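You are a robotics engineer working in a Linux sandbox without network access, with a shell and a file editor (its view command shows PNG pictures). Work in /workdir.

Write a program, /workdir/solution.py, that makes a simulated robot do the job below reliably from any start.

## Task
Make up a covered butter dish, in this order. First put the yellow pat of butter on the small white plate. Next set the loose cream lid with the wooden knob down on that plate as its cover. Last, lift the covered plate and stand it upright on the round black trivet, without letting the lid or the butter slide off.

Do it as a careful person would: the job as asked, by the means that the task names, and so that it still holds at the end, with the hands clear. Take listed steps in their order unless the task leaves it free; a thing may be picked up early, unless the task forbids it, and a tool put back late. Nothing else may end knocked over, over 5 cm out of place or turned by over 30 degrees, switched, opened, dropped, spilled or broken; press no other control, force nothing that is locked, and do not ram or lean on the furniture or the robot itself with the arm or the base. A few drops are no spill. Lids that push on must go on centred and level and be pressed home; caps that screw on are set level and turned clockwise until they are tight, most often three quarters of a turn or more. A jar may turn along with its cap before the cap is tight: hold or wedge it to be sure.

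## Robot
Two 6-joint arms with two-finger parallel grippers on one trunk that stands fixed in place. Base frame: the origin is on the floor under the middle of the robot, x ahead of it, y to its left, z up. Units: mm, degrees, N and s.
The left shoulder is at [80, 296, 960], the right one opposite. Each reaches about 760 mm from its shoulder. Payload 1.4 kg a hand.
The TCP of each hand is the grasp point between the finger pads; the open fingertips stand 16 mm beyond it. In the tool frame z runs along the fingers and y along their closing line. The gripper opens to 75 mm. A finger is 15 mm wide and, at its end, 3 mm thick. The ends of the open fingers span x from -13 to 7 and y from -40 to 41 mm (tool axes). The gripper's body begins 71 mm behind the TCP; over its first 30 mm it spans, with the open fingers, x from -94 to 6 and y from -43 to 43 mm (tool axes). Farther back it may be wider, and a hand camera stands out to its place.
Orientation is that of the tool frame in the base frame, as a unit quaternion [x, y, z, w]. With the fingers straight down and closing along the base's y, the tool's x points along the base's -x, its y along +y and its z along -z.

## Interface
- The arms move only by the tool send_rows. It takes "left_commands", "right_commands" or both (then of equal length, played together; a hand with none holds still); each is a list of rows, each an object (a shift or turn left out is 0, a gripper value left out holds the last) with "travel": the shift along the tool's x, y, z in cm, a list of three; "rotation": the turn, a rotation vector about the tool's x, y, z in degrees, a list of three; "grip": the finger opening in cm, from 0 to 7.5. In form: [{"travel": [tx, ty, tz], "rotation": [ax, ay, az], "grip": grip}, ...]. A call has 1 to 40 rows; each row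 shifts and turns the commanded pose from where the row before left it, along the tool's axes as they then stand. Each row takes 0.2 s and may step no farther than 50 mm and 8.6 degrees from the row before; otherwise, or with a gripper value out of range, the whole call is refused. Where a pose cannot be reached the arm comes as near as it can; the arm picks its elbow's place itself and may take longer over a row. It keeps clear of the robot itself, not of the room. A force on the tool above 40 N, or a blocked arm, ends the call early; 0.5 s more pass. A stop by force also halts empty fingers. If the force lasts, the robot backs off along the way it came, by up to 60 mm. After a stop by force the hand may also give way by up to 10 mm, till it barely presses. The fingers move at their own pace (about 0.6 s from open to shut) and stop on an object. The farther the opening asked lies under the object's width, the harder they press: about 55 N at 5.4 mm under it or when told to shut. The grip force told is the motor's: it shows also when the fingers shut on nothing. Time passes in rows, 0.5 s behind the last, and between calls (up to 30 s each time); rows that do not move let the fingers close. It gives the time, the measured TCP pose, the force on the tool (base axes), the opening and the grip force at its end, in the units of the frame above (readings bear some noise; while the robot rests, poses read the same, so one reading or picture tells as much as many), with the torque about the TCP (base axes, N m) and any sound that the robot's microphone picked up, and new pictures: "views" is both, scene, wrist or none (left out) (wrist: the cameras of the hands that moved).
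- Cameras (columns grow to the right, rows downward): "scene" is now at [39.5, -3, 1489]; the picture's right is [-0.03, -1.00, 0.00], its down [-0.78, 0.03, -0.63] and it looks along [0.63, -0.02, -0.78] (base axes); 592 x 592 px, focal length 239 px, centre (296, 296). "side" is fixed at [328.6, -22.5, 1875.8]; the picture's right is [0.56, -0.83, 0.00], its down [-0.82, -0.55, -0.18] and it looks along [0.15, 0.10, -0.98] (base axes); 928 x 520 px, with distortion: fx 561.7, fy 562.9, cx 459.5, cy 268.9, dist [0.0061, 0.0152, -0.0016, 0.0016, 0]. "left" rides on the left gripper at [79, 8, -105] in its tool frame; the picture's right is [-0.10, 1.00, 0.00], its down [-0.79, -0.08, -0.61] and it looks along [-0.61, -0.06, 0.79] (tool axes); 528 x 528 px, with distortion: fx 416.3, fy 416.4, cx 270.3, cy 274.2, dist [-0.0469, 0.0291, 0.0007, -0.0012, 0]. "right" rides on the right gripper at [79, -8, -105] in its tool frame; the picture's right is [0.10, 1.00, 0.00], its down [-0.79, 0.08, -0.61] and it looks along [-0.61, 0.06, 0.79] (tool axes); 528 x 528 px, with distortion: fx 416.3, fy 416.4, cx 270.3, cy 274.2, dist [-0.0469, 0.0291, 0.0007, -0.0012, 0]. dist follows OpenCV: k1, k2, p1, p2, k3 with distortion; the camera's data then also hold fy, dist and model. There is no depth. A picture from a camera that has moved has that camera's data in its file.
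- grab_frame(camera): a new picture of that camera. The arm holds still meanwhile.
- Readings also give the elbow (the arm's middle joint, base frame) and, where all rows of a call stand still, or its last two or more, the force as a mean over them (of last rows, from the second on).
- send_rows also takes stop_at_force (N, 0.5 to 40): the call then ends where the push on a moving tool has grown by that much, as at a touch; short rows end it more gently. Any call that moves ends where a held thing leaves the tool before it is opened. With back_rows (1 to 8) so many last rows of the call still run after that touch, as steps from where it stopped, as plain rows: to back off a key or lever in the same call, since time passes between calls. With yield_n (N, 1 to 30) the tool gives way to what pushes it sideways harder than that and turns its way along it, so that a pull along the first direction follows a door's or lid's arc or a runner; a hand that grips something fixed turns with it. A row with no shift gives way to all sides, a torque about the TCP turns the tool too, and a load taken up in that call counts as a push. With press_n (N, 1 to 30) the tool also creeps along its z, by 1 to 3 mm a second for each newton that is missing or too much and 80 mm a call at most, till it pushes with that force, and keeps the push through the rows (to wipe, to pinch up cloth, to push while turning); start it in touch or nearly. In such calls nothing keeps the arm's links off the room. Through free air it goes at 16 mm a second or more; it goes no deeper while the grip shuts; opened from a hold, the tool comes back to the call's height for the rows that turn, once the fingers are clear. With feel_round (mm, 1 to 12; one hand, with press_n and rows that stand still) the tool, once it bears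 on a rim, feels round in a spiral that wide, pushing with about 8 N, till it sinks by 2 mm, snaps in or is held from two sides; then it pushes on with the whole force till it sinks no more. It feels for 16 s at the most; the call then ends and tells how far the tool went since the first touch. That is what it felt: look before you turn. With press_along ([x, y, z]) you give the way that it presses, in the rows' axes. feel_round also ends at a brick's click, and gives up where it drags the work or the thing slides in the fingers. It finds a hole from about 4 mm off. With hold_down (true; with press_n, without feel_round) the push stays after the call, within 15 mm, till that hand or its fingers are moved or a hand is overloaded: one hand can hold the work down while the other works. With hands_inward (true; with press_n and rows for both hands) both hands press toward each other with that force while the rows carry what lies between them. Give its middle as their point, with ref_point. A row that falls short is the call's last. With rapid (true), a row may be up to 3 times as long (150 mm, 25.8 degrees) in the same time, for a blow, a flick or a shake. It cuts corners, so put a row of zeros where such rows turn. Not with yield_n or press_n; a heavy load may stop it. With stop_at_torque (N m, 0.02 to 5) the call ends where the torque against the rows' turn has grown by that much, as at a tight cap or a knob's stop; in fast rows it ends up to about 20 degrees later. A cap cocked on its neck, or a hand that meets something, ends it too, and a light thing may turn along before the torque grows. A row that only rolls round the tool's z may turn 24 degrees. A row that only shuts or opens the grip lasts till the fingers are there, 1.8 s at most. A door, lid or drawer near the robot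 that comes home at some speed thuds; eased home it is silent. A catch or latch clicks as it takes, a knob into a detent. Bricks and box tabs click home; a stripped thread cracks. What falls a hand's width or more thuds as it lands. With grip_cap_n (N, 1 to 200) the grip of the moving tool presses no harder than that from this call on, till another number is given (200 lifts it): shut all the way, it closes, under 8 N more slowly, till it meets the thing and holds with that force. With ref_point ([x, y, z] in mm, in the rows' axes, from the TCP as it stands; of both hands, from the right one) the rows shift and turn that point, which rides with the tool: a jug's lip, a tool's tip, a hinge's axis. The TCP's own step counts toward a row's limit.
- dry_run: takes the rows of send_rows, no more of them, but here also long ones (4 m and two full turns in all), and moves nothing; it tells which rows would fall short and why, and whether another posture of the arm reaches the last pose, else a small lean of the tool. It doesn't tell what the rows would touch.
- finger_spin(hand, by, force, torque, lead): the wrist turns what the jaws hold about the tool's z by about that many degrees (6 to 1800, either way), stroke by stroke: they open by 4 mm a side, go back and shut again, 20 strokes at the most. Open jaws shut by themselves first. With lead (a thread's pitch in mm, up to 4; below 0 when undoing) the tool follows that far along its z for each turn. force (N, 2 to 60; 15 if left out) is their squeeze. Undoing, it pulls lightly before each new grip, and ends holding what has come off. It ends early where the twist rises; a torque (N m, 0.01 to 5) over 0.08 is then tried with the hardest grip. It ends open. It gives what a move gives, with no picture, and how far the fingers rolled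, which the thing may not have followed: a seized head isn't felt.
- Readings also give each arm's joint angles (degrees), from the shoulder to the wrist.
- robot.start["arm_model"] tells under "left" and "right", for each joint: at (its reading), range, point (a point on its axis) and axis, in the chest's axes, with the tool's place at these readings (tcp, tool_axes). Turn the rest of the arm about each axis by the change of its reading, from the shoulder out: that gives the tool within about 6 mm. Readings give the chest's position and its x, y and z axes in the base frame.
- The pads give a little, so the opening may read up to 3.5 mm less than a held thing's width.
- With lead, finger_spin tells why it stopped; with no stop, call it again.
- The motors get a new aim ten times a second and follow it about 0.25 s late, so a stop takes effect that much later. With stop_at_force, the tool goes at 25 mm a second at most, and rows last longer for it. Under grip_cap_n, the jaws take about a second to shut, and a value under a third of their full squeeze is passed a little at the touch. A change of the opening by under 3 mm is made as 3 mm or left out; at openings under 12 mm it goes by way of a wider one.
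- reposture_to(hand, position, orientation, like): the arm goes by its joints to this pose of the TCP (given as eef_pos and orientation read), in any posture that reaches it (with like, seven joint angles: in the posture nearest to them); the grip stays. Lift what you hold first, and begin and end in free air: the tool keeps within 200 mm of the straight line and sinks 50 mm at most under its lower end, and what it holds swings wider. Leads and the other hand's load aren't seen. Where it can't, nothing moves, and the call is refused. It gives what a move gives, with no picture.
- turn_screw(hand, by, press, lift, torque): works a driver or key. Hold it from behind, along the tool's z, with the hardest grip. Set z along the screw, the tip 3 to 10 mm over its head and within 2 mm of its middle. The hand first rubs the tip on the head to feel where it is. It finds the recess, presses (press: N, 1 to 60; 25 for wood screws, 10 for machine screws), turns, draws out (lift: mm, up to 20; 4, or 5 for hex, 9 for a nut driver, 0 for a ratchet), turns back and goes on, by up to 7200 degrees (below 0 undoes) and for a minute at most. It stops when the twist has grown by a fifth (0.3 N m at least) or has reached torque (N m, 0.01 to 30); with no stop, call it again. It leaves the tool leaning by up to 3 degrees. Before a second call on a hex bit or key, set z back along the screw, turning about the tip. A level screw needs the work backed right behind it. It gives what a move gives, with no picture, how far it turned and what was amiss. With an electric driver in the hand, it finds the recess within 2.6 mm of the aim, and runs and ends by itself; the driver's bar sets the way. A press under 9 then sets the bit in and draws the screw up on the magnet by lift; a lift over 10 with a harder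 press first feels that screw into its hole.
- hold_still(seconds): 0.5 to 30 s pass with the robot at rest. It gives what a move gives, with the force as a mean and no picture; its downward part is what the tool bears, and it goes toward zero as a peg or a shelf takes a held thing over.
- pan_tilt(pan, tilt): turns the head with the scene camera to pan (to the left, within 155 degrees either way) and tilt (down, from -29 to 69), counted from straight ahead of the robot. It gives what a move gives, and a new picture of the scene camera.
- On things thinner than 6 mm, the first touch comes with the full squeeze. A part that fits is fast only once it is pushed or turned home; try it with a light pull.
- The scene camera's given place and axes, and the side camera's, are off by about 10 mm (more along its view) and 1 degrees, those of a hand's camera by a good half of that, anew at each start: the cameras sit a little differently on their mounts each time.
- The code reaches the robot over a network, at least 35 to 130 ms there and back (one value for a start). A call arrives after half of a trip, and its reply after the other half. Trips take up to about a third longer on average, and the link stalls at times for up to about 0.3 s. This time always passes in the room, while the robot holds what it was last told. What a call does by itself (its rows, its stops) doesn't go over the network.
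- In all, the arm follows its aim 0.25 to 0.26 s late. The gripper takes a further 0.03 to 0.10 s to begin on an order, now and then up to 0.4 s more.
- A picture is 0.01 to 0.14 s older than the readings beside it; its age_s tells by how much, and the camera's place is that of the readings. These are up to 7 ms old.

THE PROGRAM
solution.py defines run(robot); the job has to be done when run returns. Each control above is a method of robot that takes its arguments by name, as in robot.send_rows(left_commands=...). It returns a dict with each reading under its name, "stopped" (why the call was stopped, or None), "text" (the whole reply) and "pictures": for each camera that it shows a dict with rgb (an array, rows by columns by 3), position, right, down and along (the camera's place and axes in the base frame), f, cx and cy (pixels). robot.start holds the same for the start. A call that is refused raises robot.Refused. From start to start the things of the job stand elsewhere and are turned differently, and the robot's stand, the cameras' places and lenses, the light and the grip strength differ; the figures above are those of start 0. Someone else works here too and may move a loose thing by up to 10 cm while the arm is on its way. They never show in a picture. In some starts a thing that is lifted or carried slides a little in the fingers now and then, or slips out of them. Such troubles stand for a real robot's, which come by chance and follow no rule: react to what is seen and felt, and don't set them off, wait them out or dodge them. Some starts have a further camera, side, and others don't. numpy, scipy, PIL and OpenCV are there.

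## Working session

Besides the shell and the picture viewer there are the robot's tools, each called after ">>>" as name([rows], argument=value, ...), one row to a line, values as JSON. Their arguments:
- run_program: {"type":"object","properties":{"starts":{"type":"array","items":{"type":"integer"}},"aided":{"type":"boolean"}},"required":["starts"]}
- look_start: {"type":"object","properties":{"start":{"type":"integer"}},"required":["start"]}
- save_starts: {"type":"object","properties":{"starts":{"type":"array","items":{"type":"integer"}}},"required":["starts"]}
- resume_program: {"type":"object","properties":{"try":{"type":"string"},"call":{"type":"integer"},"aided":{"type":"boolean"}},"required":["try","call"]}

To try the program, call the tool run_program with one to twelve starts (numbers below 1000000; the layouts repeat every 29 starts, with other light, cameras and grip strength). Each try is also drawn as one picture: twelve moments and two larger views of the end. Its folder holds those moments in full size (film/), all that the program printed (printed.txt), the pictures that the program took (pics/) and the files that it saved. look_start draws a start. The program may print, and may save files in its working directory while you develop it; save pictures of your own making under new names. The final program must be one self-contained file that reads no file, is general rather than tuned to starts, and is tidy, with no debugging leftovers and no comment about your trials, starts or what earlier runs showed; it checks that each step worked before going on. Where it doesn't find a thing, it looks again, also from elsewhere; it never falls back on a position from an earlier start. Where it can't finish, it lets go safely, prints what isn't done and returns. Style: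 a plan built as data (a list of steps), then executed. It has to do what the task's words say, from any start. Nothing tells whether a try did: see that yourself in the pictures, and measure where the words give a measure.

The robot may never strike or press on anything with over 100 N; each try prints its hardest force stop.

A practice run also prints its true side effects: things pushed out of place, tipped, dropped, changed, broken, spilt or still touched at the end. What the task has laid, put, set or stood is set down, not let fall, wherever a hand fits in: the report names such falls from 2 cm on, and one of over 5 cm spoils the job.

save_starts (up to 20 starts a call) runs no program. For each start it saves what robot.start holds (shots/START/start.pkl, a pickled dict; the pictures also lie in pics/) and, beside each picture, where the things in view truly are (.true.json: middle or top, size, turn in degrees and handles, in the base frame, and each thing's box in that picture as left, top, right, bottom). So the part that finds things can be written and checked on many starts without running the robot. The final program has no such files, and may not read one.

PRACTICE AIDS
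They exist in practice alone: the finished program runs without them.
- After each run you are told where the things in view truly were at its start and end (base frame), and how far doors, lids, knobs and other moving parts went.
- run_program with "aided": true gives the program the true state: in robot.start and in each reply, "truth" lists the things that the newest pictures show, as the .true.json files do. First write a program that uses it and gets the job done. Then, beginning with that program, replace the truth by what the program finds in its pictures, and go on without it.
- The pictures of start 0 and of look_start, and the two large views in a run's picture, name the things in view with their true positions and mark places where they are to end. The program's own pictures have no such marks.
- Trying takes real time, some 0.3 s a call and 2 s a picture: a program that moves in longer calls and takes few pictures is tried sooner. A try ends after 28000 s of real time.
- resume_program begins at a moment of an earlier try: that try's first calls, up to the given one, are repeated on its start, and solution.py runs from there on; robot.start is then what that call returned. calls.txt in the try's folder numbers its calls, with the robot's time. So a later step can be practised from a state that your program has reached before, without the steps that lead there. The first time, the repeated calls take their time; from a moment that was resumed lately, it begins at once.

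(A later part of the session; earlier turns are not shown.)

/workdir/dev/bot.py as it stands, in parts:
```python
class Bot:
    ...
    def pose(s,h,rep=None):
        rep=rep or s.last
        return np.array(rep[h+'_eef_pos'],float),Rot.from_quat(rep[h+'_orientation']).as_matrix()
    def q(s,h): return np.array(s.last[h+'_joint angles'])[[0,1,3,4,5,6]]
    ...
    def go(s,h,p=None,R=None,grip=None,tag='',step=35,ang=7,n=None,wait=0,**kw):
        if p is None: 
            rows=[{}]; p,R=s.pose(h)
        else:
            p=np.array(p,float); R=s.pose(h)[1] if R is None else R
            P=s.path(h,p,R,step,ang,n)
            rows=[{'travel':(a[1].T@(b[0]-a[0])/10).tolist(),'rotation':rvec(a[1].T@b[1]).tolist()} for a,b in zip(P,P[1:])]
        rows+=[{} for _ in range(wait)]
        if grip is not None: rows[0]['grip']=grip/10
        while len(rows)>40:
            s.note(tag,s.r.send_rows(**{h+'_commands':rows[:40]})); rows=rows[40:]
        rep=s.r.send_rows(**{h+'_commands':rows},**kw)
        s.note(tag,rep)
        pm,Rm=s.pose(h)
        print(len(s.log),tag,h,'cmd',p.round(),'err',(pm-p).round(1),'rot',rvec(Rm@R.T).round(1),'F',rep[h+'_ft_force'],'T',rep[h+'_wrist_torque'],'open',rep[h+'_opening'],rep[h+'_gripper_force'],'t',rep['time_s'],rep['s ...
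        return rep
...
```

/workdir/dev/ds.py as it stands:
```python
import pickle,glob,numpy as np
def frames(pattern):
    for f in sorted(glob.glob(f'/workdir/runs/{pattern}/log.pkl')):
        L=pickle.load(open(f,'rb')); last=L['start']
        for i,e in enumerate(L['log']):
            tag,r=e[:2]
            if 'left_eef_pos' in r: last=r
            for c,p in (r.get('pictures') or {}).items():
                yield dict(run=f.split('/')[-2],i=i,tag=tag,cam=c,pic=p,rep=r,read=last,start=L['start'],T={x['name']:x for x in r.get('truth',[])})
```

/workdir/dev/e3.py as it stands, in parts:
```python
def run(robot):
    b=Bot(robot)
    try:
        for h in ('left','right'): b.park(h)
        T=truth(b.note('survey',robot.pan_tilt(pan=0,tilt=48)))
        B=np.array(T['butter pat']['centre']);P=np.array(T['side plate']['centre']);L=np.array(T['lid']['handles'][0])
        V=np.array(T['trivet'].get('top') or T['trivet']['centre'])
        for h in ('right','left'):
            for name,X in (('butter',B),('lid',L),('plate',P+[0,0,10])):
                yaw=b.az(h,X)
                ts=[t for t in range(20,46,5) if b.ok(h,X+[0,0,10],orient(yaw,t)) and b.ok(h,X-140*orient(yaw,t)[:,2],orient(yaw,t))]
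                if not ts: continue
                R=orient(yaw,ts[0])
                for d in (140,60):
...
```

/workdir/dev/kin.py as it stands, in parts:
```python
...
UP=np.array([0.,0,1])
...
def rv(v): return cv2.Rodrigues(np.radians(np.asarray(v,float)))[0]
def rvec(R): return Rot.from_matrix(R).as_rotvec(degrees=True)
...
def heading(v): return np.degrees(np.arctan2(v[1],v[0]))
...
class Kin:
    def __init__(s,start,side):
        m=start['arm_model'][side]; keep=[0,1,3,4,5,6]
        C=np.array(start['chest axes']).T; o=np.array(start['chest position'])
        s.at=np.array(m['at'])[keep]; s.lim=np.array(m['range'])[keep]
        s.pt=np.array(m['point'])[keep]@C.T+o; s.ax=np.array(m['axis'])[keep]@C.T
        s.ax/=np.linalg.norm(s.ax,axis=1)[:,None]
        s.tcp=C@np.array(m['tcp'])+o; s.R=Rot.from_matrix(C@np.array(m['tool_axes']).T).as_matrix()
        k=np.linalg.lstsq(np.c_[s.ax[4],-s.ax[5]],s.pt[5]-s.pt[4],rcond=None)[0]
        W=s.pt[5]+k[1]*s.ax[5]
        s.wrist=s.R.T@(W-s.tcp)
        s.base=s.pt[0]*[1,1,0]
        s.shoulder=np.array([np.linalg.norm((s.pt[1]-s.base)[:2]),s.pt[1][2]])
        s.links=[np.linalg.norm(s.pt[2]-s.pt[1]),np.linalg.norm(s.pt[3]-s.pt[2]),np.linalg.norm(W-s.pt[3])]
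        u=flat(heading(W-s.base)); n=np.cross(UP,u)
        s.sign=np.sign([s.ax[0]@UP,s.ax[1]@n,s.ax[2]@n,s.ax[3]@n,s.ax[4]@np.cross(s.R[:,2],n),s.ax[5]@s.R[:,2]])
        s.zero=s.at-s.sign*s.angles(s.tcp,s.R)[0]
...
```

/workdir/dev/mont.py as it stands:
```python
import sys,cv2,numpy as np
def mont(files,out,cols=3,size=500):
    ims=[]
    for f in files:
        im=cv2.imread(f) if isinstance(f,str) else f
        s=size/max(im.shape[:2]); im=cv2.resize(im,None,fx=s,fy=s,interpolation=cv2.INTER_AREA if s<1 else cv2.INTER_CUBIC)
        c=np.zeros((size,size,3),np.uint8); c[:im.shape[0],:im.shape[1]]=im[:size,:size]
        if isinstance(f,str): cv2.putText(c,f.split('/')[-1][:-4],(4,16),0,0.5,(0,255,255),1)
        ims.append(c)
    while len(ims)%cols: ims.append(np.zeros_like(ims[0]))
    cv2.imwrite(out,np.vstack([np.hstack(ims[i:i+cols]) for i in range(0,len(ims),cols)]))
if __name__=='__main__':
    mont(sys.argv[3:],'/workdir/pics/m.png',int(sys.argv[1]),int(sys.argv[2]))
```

View /workdir/pics/a.png

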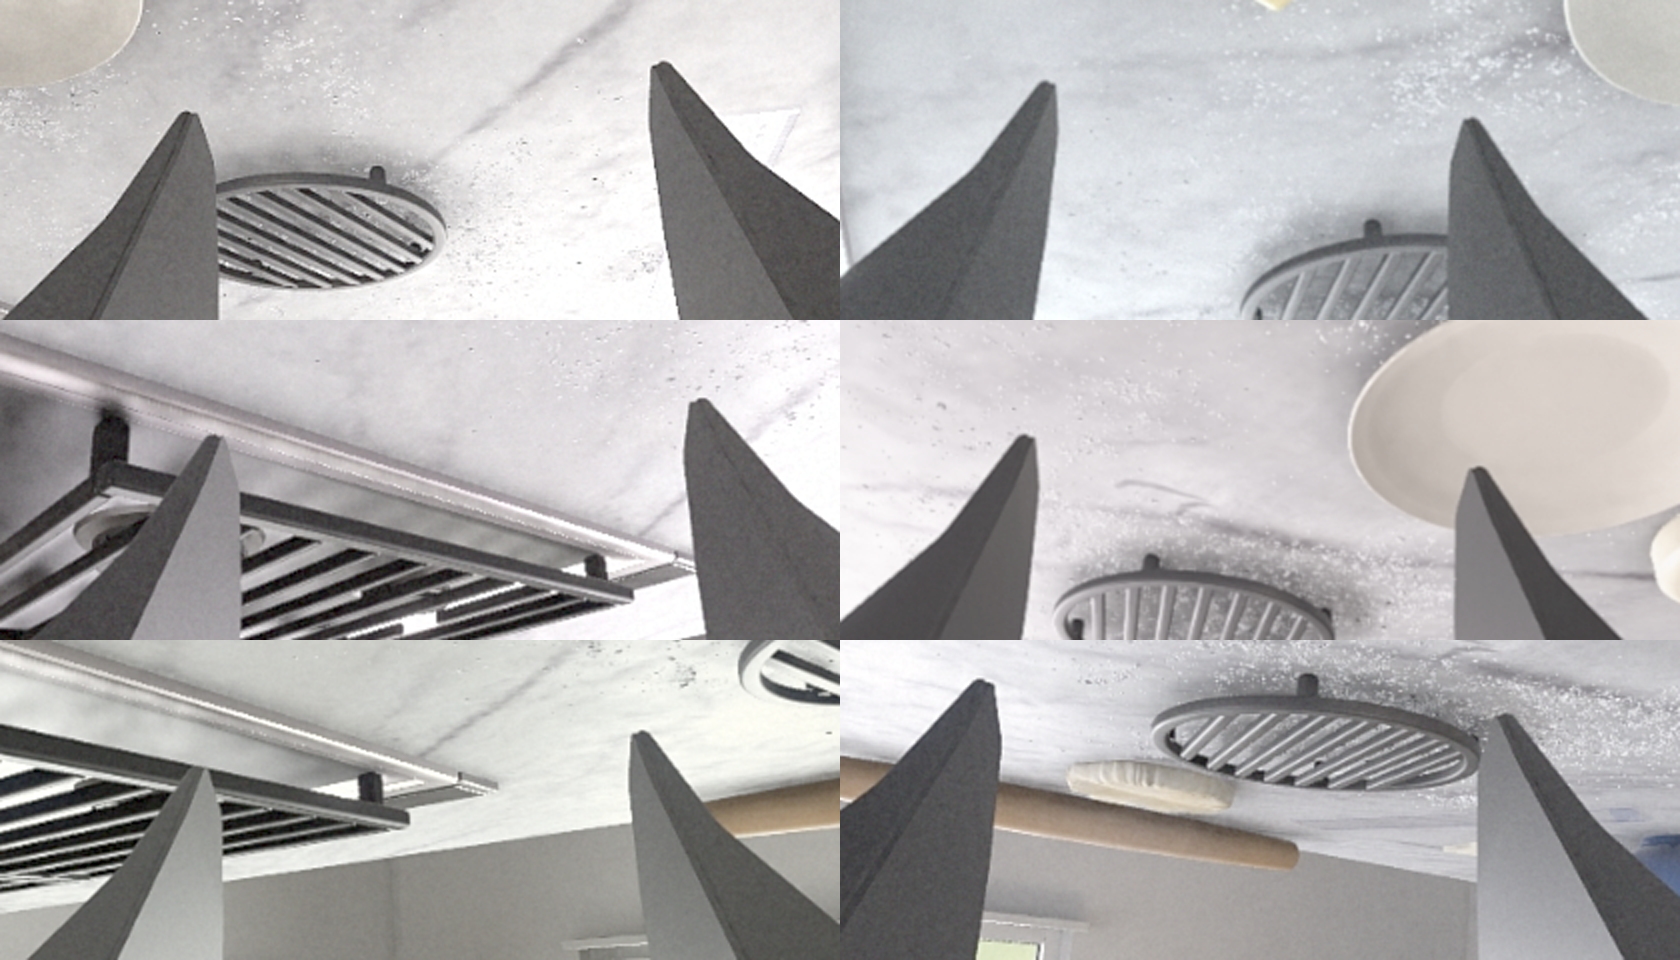

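```bash
cd /workdir/dev; cat > vis0.py <<'E'
from kin import *
def unit(v): return v/np.linalg.norm(v,axis=-1,keepdims=True)
def ortho(M):
    u,_,vt=np.linalg.svd(M); return u@vt
class View:
    def __init__(s,pic):
        s.f=np.array([pic['f'],pic.get('fy',pic['f'])]); s.c=np.array([pic['cx'],pic['cy']])
        s.dist=np.array(pic.get('dist',np.zeros(5)),float)
        s.R=ortho(np.c_[pic['right'],pic['down'],pic['along']]); s.t=np.array(pic['position'],float)
        s.rgb=np.asarray(pic['rgb']); s.size=np.array(s.rgb.shape[1::-1])
        r,g,b=np.log(cv2.GaussianBlur(s.rgb.astype(np.float32),(0,0),0.7)+20).transpose(2,0,1)
        s.maps=np.dstack([(r+g+b)/3,(r+g)/2-b,r-g]).astype(np.float32)
    def lens(s,C):
        xy=np.clip(C[...,:2]/np.maximum(C[...,2:],1),-3,3); x,y=xy[...,0],xy[...,1]
        k1,k2,p1,p2,k3=s.dist; r=x*x+y*y; m=1+r*(k1+r*(k2+r*k3))
        return np.stack([x*m+2*p1*x*y+p2*(r+2*x*x),y*m+p1*(r+2*y*y)+2*p2*x*y],-1)*s.f+s.c
    def project(s,X): return s.lens((X-s.t)@s.R)
    def inside(s,px,m=3): return np.all((px>m)&(px<s.size-1-m),-1)
    def sample(s,px):
        sh=px.shape[:-1]; q=px.reshape(sh[0],-1,2).astype(np.float32)
        return cv2.remap(s.maps,q[...,0],q[...,1],cv2.INTER_LINEAR,borderMode=cv2.BORDER_REPLICATE).reshape(*sh,3)
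    def edges(s,px,n,reach,ev,along=2):
        k=np.arange(-reach-2,reach+3.); t=np.stack([-n[:,1],n[:,0]],-1)
        P=px[:,None,None]+k[None,:,None,None]*n[:,None,None]+np.arange(-along,along+1)[None,None,:,None]*t[:,None,None]
        v=s.sample(P).mean(2); e=ev(v[:,:-2]-v[:,2:]); k=k[1:-1]
        peak=(e[:,1:-1]>=e[:,:-2])&(e[:,1:-1]>e[:,2:])
        sc=np.where(peak,e[:,1:-1],0)*np.exp(-0.5*(k[1:-1]/(0.8*reach+1))**2)
        j=sc.argmax(1)+1; i=np.arange(len(j)); a,b,c=e[i,j-1],e[i,j],e[i,j+1]
        return k[j]+np.clip(0.5*(a-c)/np.minimum(a-2*b+c,-1e-6),-.5,.5),np.where(sc.max(1)>0,b,0)
E
cat > t2.py <<'E'
from vis0 import *
from ds import *
import glob
F=[f for f in frames('004_*') if f['cam']!='scene']
for s in range(20):
    if s in (0,1,2,4,5,8): continue
    st=pickle.load(open(f'../shots/{s}/start.pkl','rb'))
    for h in ('left','right'): F.append(dict(run=f's{s}',cam=h,pic=st['pictures'][h],read=st,tag='start'))
groups={}
for f in F:
    v=View(f['pic']); h=f['cam']; R=Rot.from_quat(f['read'][h+'_orientation']).as_matrix(); p=np.array(f['read'][h+'_eef_pos'])
    v.t=R.T@(v.t-p); v.R=R.T@v.R
    groups.setdefault((f['run'],h),[]).append((v,f['read'][h+'_opening']))
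NOM={h:(ortho(np.mean([v.R for k,g in groups.items() if k[1]==h for v,w in g],0)),np.mean([v.t for k,g in groups.items() if k[1]==h for v,w in g],0)) for h in ('left','right')}
print(NOM)
# polyline: outer far, outer kink, outer tip, inner tip, inner kink, inner far
shape=np.array([[6,22,-45],[6,9,-14],[5,2.5,16],[2,0,16],[-13,0,8],[-45,0,-35.]])
NS=[8,8,1,4,10]
def pts(shape,w):
    X=[];D=[]
    for sg in (1,-1):
        S=(shape+[0,w/2,0])*[1,sg,1]
        for a,b,n in zip(S,S[1:],NS):
            for t in ((np.arange(n)+1)/(n+1)): X.append(a+(b-a)*t); D.append((b-a)*sg)
    return np.array(X),unit(np.array(D))
def proj(v,h,m,X):
    R,t=NOM[h]; return v.lens((X-t-m[:3])@(rv(m[3:])@R))
ev=lambda g:-g[...,0]
def meas(v,h,m,w,reach):
    X,D=pts(shape,w); px=proj(v,h,m,X); d=unit(proj(v,h,m,X+D)-px); n=np.c_[d[:,1],-d[:,0]]*-1
    o,e=v.edges(px,n,reach,ev); return px+o[:,None]*n,n,(e>0.1)&v.inside(px),e
keys=list(groups); M={}
for k in keys:
    h=k[1]; v,w=groups[k][0]; X,D=pts(shape,w); px=proj(v,h,np.zeros(6),X); d=unit(proj(v,h,np.zeros(6),X+D)-px); n=-np.c_[d[:,1],-d[:,0]]
    G=np.array(np.meshgrid(np.arange(-14,15,1.),np.arange(-12,13,1.),np.arange(-14,15,2.))).reshape(3,-1).T@NOM[h][0].T
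    P=v.lens((X[None]-NOM[h][1]-G[:,None])@NOM[h][0])
    sc=np.clip(v.sample(P+3*n)[...,0]-v.sample(P-3*n)[...,0],0,0.5).mean(1)
    M[k]=np.r_[G[sc.argmax()],0,0,0]
for reach in (10,8,6,4,3,3,3,2,2):
    obs={k:[(v,w,*meas(v,k[1],M[k],w,reach)) for v,w in (groups[k][:2]+groups[k][3:6])] for k in keys}
    def res(k,m,sh):
        out=[]
        for v,w,q,n,ok,e in obs[k]:
            out.append(np.sum((proj(v,k[1],m,pts(sh,w)[0])-q)*n,1)*ok)
        return np.concatenate(out)
    free=np.ones((6,3),bool); free[3:,1]=False; free[2:4,2]=False
    sh0=shape.copy()
    def allres(x):
        sh=sh0.copy(); sh[free]+=x[:free.sum()]; ms=x[free.sum():].reshape(-1,6)
        return np.concatenate([res(k,m,sh) for k,m in zip(keys,ms)]+[(ms/[4,4,4,.6,.6,.6]).ravel()*0.5,x[:free.sum()]*0.3])
    import scipy.sparse as sp
    lens_=[len(res(k,M[k],shape)) for k in keys]; nf=free.sum()
    S=sp.lil_matrix((sum(lens_)+6*len(keys)+nf,nf+6*len(keys))); r=0
    for i,l in enumerate(lens_): S[r:r+l,:nf]=1; S[r:r+l,nf+6*i:nf+6*i+6]=1; r+=l
    for i in range(6*len(keys)): S[r+i,nf+i]=1
    for i in range(nf): S[r+6*len(keys)+i,i]=1
    sol=least_squares(allres,np.r_[np.zeros(nf),np.concatenate([M[k] for k in keys])],jac_sparsity=S,loss='soft_l1',f_scale=0.7,max_nfev=25,x_scale='jac')
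    shape[free]+=sol.x[:nf]
    for k,m in zip(keys,sol.x[nf:].reshape(-1,6)): M[k]=m
    print(reach,np.median(np.abs(sol.fun[sol.fun!=0])),shape.round(1).tolist())
A=np.array([M[k] for k in keys]); print(A.mean(0),A.std(0)); print(A[:12])
for h in ('left','right'): print(h,np.mean([M[k] for k in keys if k[1]==h],0))
pickle.dump((NOM,M,shape),open('mount.pkl','wb'))
ims=[]
for k in keys[:4]+keys[14:16]:
    v,w,q,n,ok,e=obs[k][-1]; im=cv2.resize((255*(v.rgb[...,::-1]/255.)**.6).astype(np.uint8),None,fx=2,fy=2)
    for p_ in proj(v,k[1],M[k],pts(shape,w)[0]): cv2.circle(im,tuple((p_*2+.5).round().astype(int)),2,(0,0,255),-1)
    ims.append(im[380:860,100:950])
cv2.imwrite('../pics/a.png',np.vstack([np.hstack(ims[i:i+2]) for i in (0,2,4)]))
E
time python3 t2.py
```

```text
{'left': (array([[-0.1 , -0.79, -0.61],
       [ 1.  , -0.08, -0.06],
       [-0.  , -0.61,  0.79]]), array([  79.43,    6.67, -105.5 ])), 'right': (array([[ 0.1 , -0.79, -0.61],
       [ 1.  ,  0.08,  0.06],
       [-0.  , -0.61,  0.79]]), array([  79.82,   -5.07, -104.6 ]))}
10 0.2387334543926422 [[6.5, 20.7, -46.2], [6.3, 7.0, -12.9], [6.4, 1.7, 16.0], [0.3, 0.0, 16.0], [-13.0, 0.0, 6.0], [-44.9, 0.0, -42.2]]
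8 0.20074596893281857 [[6.9, 20.4, -45.6], [6.5, 7.4, -14.0], [6.7, 1.8, 16.0], [0.6, 0.0, 16.0], [-12.7, 0.0, 5.8], [-45.9, 0.0, -44.9]]
6 0.17711987804444268 [[6.9, 20.5, -45.7], [6.6, 7.4, -13.9], [6.8, 1.8, 16.0], [0.8, 0.0, 16.0], [-12.4, 0.0, 6.1], [-45.6, 0.0, -44.4]]
4 0.17722107914909435 [[7.0, 20.5, -45.8], [6.7, 7.4, -13.9], [6.8, 1.9, 16.0], [1.1, 0.0, 16.0], [-12.1, 0.0, 6.4], [-45.4, 0.0, -44.4]]
3 0.17355867036257672 [[7.1, 20.5, -45.9], [6.8, 7.4, -13.8], [6.9, 1.9, 16.0], [1.5, 0.0, 16.0], [-11.7, 0.0, 6.9], [-45.3, 0.0, -44.2]]
3 0.17401501434595826 [[7.1, 20.6, -45.8], [6.8, 7.4, -13.7], [6.9, 1.9, 16.0], [1.8, 0.0, 16.0], [-11.3, 0.0, 7.5], [-45.1, 0.0, -43.9]]
3 0.17405505637940544 [[7.1, 20.6, -45.7], [6.8, 7.4, -13.6], [6.9, 1.9, 16.0], [2.1, 0.0, 16.0], [-10.8, 0.0, 8.2], [-45.1, 0.0, -43.7]]
2 0.17330250621434523 [[7.1, 20.6, -45.6], [6.9, 7.4, -13.4], [7.0, 2.0, 16.0], [2.5, 0.0, 16.0], [-10.2, 0.0, 9.2], [-45.2, 0.0, -43.6]]
2 0.16906516473584202 [[7.1, 20.7, -45.6], [6.9, 7.3, -13.2], [6.9, 2.0, 16.0], [3.0, 0.0, 16.0], [-9.5, 0.0, 10.3], [-45.1, 0.0, -43.0]]
[-0.35  0.02 -1.26 -0.07 -0.05  0.05] [4.85 4.71 5.55 0.39 0.4  0.65]
[[  4.82  -5.56  -3.05   0.28   0.25  -0.56]
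 [ -5.79   2.99  -0.4   -0.09   0.32   0.16]
 [  6.5   -3.95 -10.68  -0.22  -0.11  -0.3 ]
 [ -3.22   1.04   2.09  -0.29  -0.09   1.1 ]
 [  0.06  -1.13 -10.23  -0.27  -0.76  -0.06]
 [  0.3    4.97  -0.97   0.4    0.4    0.95]
 [  4.96  -2.16  -0.39  -0.45   0.47   0.39]
 [ -3.21  -2.96   5.32   0.87   0.15   0.07]
 [-11.72   1.55   9.5   -0.43  -0.71   1.17]
 [  4.36   4.46  -3.76   0.67   0.06   0.65]
 [ 14.32   0.15  -7.57  -0.41   0.22  -0.43]
 [ -0.59   2.36  -0.67  -0.41   0.55  -0.69]]
left [-0.38  3.39 -0.29  0.13 -0.01  0.43]
right [-0.32 -3.35 -2.23 -0.27 -0.08 -0.33]
real	1m59.280s
user	1m54.639s
sys	0m1.126s
```

View /workdir/pics/a.png

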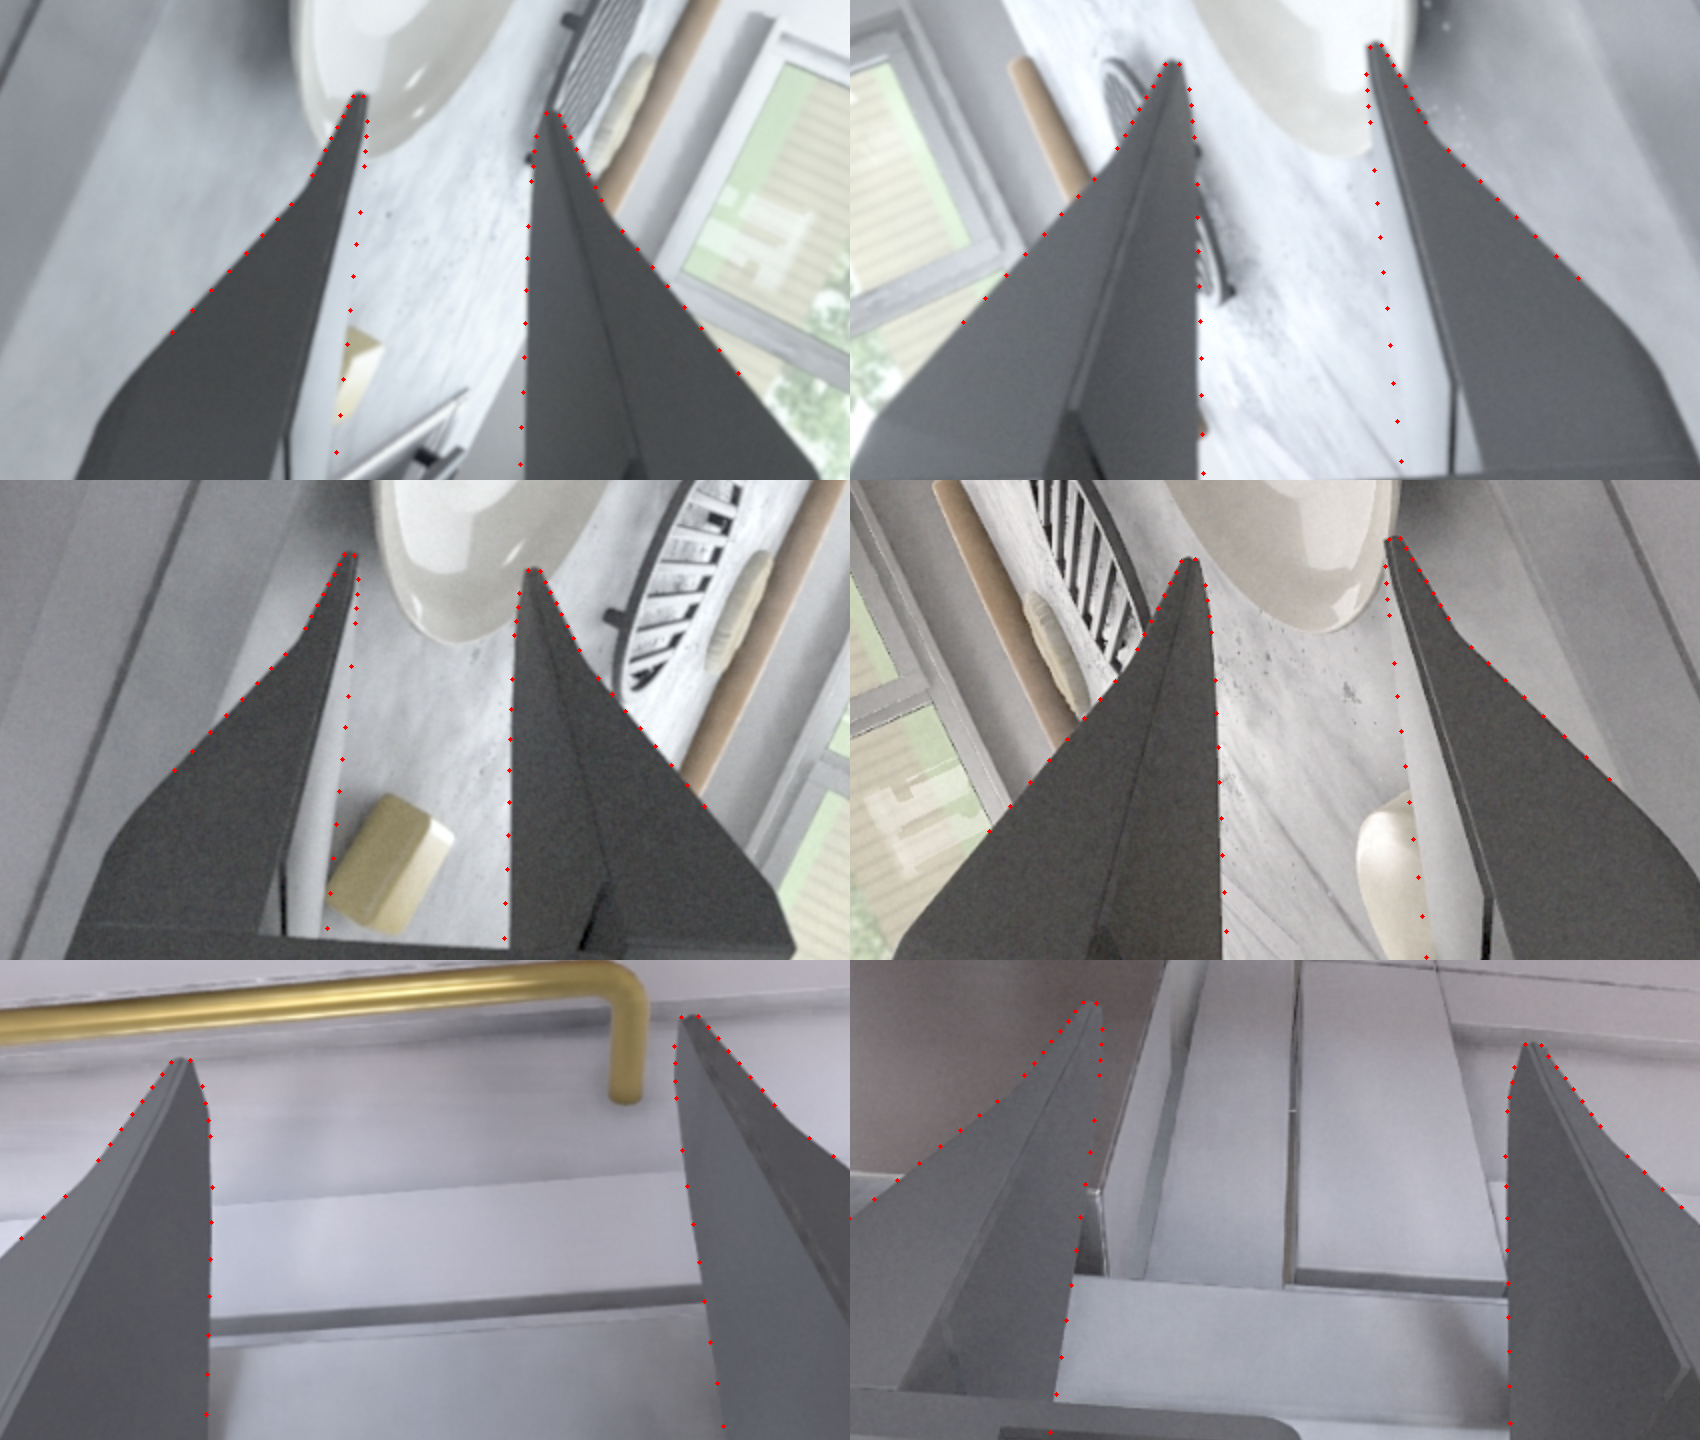

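```bash
cd /workdir/dev; cat > vis1.py <<'E'
from vis0 import *
def rings(profile,n=72):
    a=np.arange(n)*2*np.pi/n
    return np.concatenate([np.c_[r*np.cos(a),r*np.sin(a),np.full(n,z)] for r,z in profile])
def block(size,r):
    d=unit(np.array([[x,y,z] for x in (0,.5,1) for y in (0,.5,1) for z in (0,.5,1)][1:]))
    return np.concatenate([(np.array(size)/2-r+r*d)*[x,y,z] for x in (1,-1) for y in (1,-1) for z in (1,-1)])+[0,0,size[2]/2]
def pale(g): return np.maximum(np.maximum(g[...,0],-0.5*g[...,0])+3*np.minimum(g[...,1],0.5*np.maximum(g[...,1],0)+0.0),0)+1.5*np.maximum(g[...,1],0)
def pale(g): return np.maximum(g[...,0],-0.5*g[...,0])+3*g[...,1]
def yellow(g): return g[...,1]
def brown(g): return g[...,1]+g[...,2]
def dark(g): return -g[...,0]
SHAPES={'plate':[(rings([(79.5,19.5)]),pale,80)],
 'lid':[(rings([(56,0.5),(55.5,16),(53,20),(40,24),(10,26)]),pale,70),(rings([(7,35),(10,38),(10,41),(7,44)],24),brown,20)],
 'butter':[(block((42,36,22),3),yellow,60)],
 'trivet':[(rings([(90,10),(90,18)]),dark,80)]}
FINGER=np.array([[7.1,20.7,-45.6],[6.9,7.3,-13.2],[6.9,2,16],[3,0,16],[-9.5,0,10.3],[-45.1,0,-43]])
def outline(v,cloud,c,R,n):
    px=v.project(cloud@R.T+c).astype(np.float32)
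    i=cv2.convexHull(px,returnPoints=False,clockwise=False).ravel(); i=np.r_[i,i[0]]
    d=np.diff(px[i],axis=0); L=np.maximum(np.linalg.norm(d,axis=1),1e-6); cum=np.r_[0,np.cumsum(L)]
    s=(np.arange(n)+.5)*cum[-1]/n; j=np.searchsorted(cum,s)-1; t=((s-cum[j])/L[j])[:,None]
    return cloud[i[j]]*(1-t)+cloud[i[j+1]]*t,np.c_[d[j,1],-d[j,0]]/L[j,None]
def visible(v,px):
    ok=v.inside(px); m=getattr(v,'mask',None)
    if m is None: return ok
    q=np.clip(px,0,v.size-1).astype(int)
    return ok&(m[q[...,1],q[...,0]]==0)
def refine(v,name,c,R,c0,R0,sp,sr,reaches=(8,5,3,2,2),shape=None):
    shape=shape or SHAPES[name]
    W=1/np.r_[np.broadcast_to(sp,3),np.broadcast_to(sr,3)]
    for reach in reaches:
        obs=[]
        for cloud,ev,n in shape:
            X,N=outline(v,cloud,c,R,n); px=v.project(X@R.T+c)
            o,e=v.edges(px,N,reach,ev); obs.append((X,N,px+o[:,None]*N,e/(e+0.03+1e-9)*(e>0),visible(v,px)))
        X,N,Q,w,vis=[np.concatenate(a) for a in zip(*obs)]; w=np.maximum(w,0)*vis
        for _ in range(3):
            A=X@R.T; px=v.project(A+c); r=np.sum((px-Q)*N,1)
            G=np.stack([np.sum((v.project(A+c+0.1*e)-px)*N,1)*10 for e in np.eye(3)],1)
            J=np.c_[G,np.radians(np.cross(A,G))]
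            k=w**2/(1+(r/(0.3*reach))**2)**2
            H=J.T@(J*k[:,None])+np.diag(W**2)
            d=-np.linalg.solve(H,J.T@(k*r)+W**2*np.r_[c-c0,np.degrees(cv2.Rodrigues(R@R0.T)[0].ravel())])
            c=c+d[:3]; R=rv(d[3:])@R
    good=w*np.exp(-0.5*(r/0.9)**2)
    return dict(c=c,R=R,score=good.sum()/max(vis.sum(),0.4*len(vis)),seen=vis.mean(),cov=np.linalg.inv(H),px=px,good=good,r=r,w=w)
def coarse(v,name,c0,R0,C,Rs,d):
    tot=0;cnt=0;N_=0
    maps=v.maps; v.maps=cv2.GaussianBlur(maps,(0,0),d/3)
    for cloud,ev,n in SHAPES[name]:
        X,N=outline(v,cloud,c0,R0,n//2)
        px=v.project(np.einsum('kij,nj->kni',Rs,X)+C[:,None])
        e=ev(v.sample(px-d*N)-v.sample(px+d*N)); vis=visible(v,px)
        tot=tot+(e/(np.abs(e)+0.1)*vis).sum(1); cnt=cnt+vis.sum(1); N_+=len(X)
    v.maps=maps
    return tot/np.maximum(cnt,0.5*N_)
RNG=np.random.default_rng(0)
def search(v,name,c0,R0,sp,sr,n=4000,top=6):
    C=c0+RNG.normal(size=(n,3))*sp; Rs=Rot.from_rotvec(RNG.normal(size=(n,3))*sr,degrees=True).as_matrix()@R0
    size=np.ptp(v.project(SHAPES[name][0][0]@R0.T+c0),axis=0).max(); d=float(np.clip(size/25,2,8))
    sc=coarse(v,name,c0,R0,C,Rs,d)
    reach=[max(2,int(round(d*k))) for k in (1.8,1.2,.8,.5,.3,.2)]
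    fits=[refine(v,name,C[i],Rs[i],c0,R0,sp,sr,reach) for i in np.argsort(-sc)[:top]]
    return max(fits,key=lambda f:f['score'])
def hand_mask(v,p,R,w):
    m=np.zeros(v.size[::-1],np.uint8)
    for sg in (1,-1):
        S=(np.r_[FINGER,[[-70,0,-75],[7,30,-65]]]+[0,w/2,0])*[1,sg,1]
        cv2.fillPoly(m,[v.project(S@R.T+p).round().astype(np.int32)],1)
    y=v.project(p+R@[7,0,-60])[1]; m[int(y):]=1
    return cv2.dilate(m,np.ones((9,9),np.uint8))
def draw(v,fits,s=1):
    im=cv2.resize(v.rgb[...,::-1].copy(),None,fx=s,fy=s,interpolation=cv2.INTER_CUBIC)
    for f in fits:
        for p,g in zip(f['px'],f['good']):
            if np.abs(p).max()<3000: cv2.circle(im,tuple(((p+.5)*s-.5).round().astype(int)),1 if s<2 else 2,(0,200,0) if g>0.4 else (0,0,255),-1)
    return im
def true_pose(T,name):
    if name=='butter':
        b=T['butter pat']; k=np.array(b['corners']); e=[k[1]-k[0]+k[2]-k[3],k[2]-k[1]+k[3]-k[0]]
        e=max(e,key=lambda x:np.linalg.norm(x[:2]))
        return np.array(b['centre'])-[0,0,11],rv([0,0,heading(e)])
    if name=='trivet':
        t=T['trivet']; return (np.array(t['top'])-[0,0,18] if 'top' in t else np.array(t['centre'])-[0,0,9]),np.eye(3)
    t=T['side plate' if name=='plate' else name]
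    return np.array(t['centre'])-[0,0,t['size'][2]/2],np.eye(3)
E
cat > t3.py <<'E'
from vis1 import *
from ds import *
from mont import mont
NOM,M,_=pickle.load(open('mount.pkl','rb'))
ims=[];rows=[]
t0=time.time()
for f in frames('004_*'):
    h=f['cam']
    if h=='scene': continue
    v=View(f['pic']); R=Rot.from_quat(f['read'][h+'_orientation']).as_matrix(); p=np.array(f['read'][h+'_eef_pos'])
    m=M[f['run'],h]; v.R=R@rv(m[3:])@NOM[h][0]; v.t=p+R@(NOM[h][1]+m[:3]); v.mask=hand_mask(v,p,R,f['read'][h+'_opening'])
    name=f['tag'] if f['tag']!='rim' else 'plate'
    try: c0,R0=true_pose(f['T'],name)
    except KeyError: continue
    fit=search(v,name,c0,R0,np.array([12,12,12.]),np.array([3,3,3.]))
    E=rvec(fit['R']@R0.T)
    n=fit['R'][:,2]; Em=rv(np.degrees(np.cross(n,UP)))
    Z=rv([0,0,-heading(p-[60,300 if h=='left' else -300,0])])
    err=p-(c0-Em@(fit['c']-p))
    rows.append((f['run'],h,f['tag'],f['i'],fit,c0,p,R,np.array(f['read'][h+'_joint angles'])[[0,1,3,4,5,6]]))
    if f['run'][-1] in '015': print(f['run'][-1],h[0],f['tag'][:6].ljust(6),round(fit['score'],2),'tilt',(Z@np.degrees(np.cross(n,UP)))[:2].round(1),'read-true',(Z@err).round(1),'sd',np.sqrt(np.diag(fit['cov'])).round(1)[:5])
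    if f['run'][-1] in '1': ims.append(draw(v,[fit]))
print(time.time()-t0,len(rows),sorted(round(r[4]['score'],2) for r in rows)[:10])
pickle.dump(rows,open('fits.pkl','wb'))
mont(ims[:12],'../pics/m.png',4,440)
E
python3 t3.py
```

```text
0 r butter 0.6 tilt [ 0.5 -1.1] read-true [-17.   -0.6   2.4] sd [1.5 0.4 1.7 1.7 2.5]
0 r butter 0.57 tilt [ 0.2 -2.2] read-true [-9.4 -2.3 -0.4] sd [1.  0.3 0.8 1.3 2.1]
0 r plate  0.84 tilt [-1.9 -2.6] read-true [ -8.3 -12.   -5.8] sd [0.2 0.2 0.5 0.6 0.4]
0 r plate  0.84 tilt [-2. -3.] read-true [ -6.4 -10.7  -5.1] sd [0.1 0.1 0.3 0.2 0.2]
0 r rim    0.87 tilt [-3.9 -2.7] read-true [  1.6 -12.3 -11.7] sd [0.8 0.3 0.7 0.3 0.2]
0 r rim    0.67 tilt [-3.8 -2.2] read-true [  2.2  -8.3 -14.1] sd [1.4 0.6 0.7 0.3 0.2]
0 r trivet 0.65 tilt [-2.9 -4.8] read-true [ 17.3 -16.4 -13.9] sd [1.3 0.3 0.9 0.3 0.3]
0 l lid    0.8 tilt [-1.4 -2.6] read-true [ 2.5  4.2 -4.2] sd [0.4 0.2 0.5 0.4 0.5]
0 l lid    0.77 tilt [-1.6 -3.2] read-true [ 3.4  1.2 -3.7] sd [0.2 0.1 0.3 0.4 0.3]
0 l plate  0.86 tilt [-1.2 -2.2] read-true [-0.9  8.2  1.1] sd [0.2 0.2 0.4 0.4 0.3]
0 l plate  0.84 tilt [-1.1 -2. ] read-true [-0.9  6.   0.2] sd [0.1 0.1 0.2 0.2 0.2]
0 l rim    0.84 tilt [ 0.5 -1.8] read-true [ 3.7 10.9 -4.7] sd [0.8 0.3 0.7 0.3 0.2]
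0 l rim    0.69 tilt [ 1.2 -1.2] read-true [ 2.4  9.2 -5.1] sd [1.4 0.5 0.7 0.3 0.2]
0 l trivet 0.74 tilt [ 1.  -3.1] read-true [14.3 11.8 -4.8] sd [2.1 0.5 1.4 0.3 0.4]
1 r butter 0.69 tilt [-0.3  0.8] read-true [-0.7 -0.4 11.8] sd [1.2 0.4 1.2 2.1 2. ]
1 r butter 0.65 tilt [-0.6  1.9] read-true [-2.5  2.1  7.6] sd [0.8 0.3 0.7 1.5 1.6]
1 r plate  0.84 tilt [1.6 2.7] read-true [3.3 5.6 8.2] sd [0.3 0.3 0.4 0.3 0.2]
1 r plate  0.83 tilt [1.4 2.8] read-true [3.3 5.5 6.7] sd [0.2 0.2 0.3 0.2 0.2]
1 r rim    0.82 tilt [1.9 2.8] read-true [0.9 4.1 9. ] sd [0.8 0.3 0.6 0.3 0.2]
1 r rim    0.65 tilt [2.4 3.1] read-true [-2.1  8.1 10.1] sd [1.9 0.4 0.7 0.3 0.3]
1 r trivet 0.68 tilt [1.8 1.5] read-true [ 4.4  1.3 11.5] sd [1.7 0.5 1.  0.3 0.4]
1 l lid    0.8 tilt [-1.1 -1.6] read-true [ 6.7  0.2 -0.8] sd [0.4 0.2 0.4 0.4 0.4]
1 l lid    0.76 tilt [-1.  -1.6] read-true [ 4.7  1.  -1.3] sd [0.2 0.1 0.3 0.3 0.3]
1 l plate  0.86 tilt [-0.5  0.8] read-true [-1.2  2.1  1.1] sd [0.3 0.2 0.4 0.3 0.3]
1 l plate  0.83 tilt [-0.3  0.5] read-true [0.2 1.6 2. ] sd [0.2 0.2 0.2 0.2 0.2]
1 l rim    0.86 tilt [-0.1  0.2] read-true [0.9 0.8 1.2] sd [1.  0.3 0.8 0.3 0.3]
1 l rim    0.73 tilt [-0.5  0.5] read-true [-0.3 -1.8  1.1] sd [1.7 0.4 0.7 0.3 0.2]
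1 l trivet 0.73 tilt [-1.2 -1.1] read-true [ 9.   2.  -1.4] sd [1.7 0.4 1.2 0.2 0.4]
5 r butter 0.71 tilt [-1.  -1.1] read-true [-5.6  1.1 12.7] sd [1.4 1.  0.8 1.1 0.9]
5 r butter 0.68 tilt [-1.4 -1.4] read-true [-4.8  1.9  9.1] sd [0.7 0.5 0.4 0.7 0.6]
5 r plate  0.85 tilt [-2.9  1.8] read-true [-0.5 -0.8  6.2] sd [0.3 0.4 0.3 0.1 0.2]
5 r plate  0.84 tilt [-2.9  1.8] read-true [ 0.1 -1.1  6.5] sd [0.2 0.3 0.2 0.1 0.1]
5 r rim    0.87 tilt [-3.   1.6] read-true [-0.7 -3.1  8.8] sd [1.1 0.5 0.9 0.3 0.3]
5 r rim    0.79 tilt [-2.6  2. ] read-true [-3.7  1.7 11.5] sd [1.9 0.6 0.9 0.3 0.3]
5 l butter 0.69 tilt [-1.  -2.5] read-true [-7.8 -1.6 20.8] sd [1.7 1.1 0.9 0.9 0.9]
5 l butter 0.71 tilt [-0.9 -1.9] read-true [-8.1 -1.  12.2] sd [0.8 0.6 0.3 0.6 0.6]
5 l lid    0.82 tilt [-1.2  0. ] read-true [5.  2.6 2.2] sd [0.4 0.2 0.5 0.4 0.4]
5 l lid    0.76 tilt [-0.9  0.3] read-true [ 3.   2.1 -1.2] sd [0.3 0.1 0.3 0.3 0.3]
5 l plate  0.82 tilt [-0.5  0.7] read-true [1.7 1.6 3.8] sd [0.3 0.2 0.5 0.3 0.3]
5 l plate  0.86 tilt [-0.7  1.3] read-true [1.5 1.2 2.3] sd [0.2 0.1 0.2 0.2 0.2]
5 l rim    0.87 tilt [-1.2  1.1] read-true [0.3 4.2 4.3] sd [0.8 0.2 0.6 0.2 0.3]
5 l rim    0.68 tilt [-1.5  1.5] read-true [-0.9  0.1  8.9] sd [1.5 0.6 0.5 0.2 0.2]
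5 l trivet 0.72 tilt [-1.5  0.7] read-true [8.4 6.6 1.8] sd [1.7 0.7 1.  0.2 0.4]
8.958880424499512 86 [np.float64(0.56), np.float64(0.57), np.float64(0.6), np.float64(0.61), np.float64(0.65), np.float64(0.65), np.float64(0.65), np.float64(0.67), np.float64(0.68), np.float64(0.68)]
```

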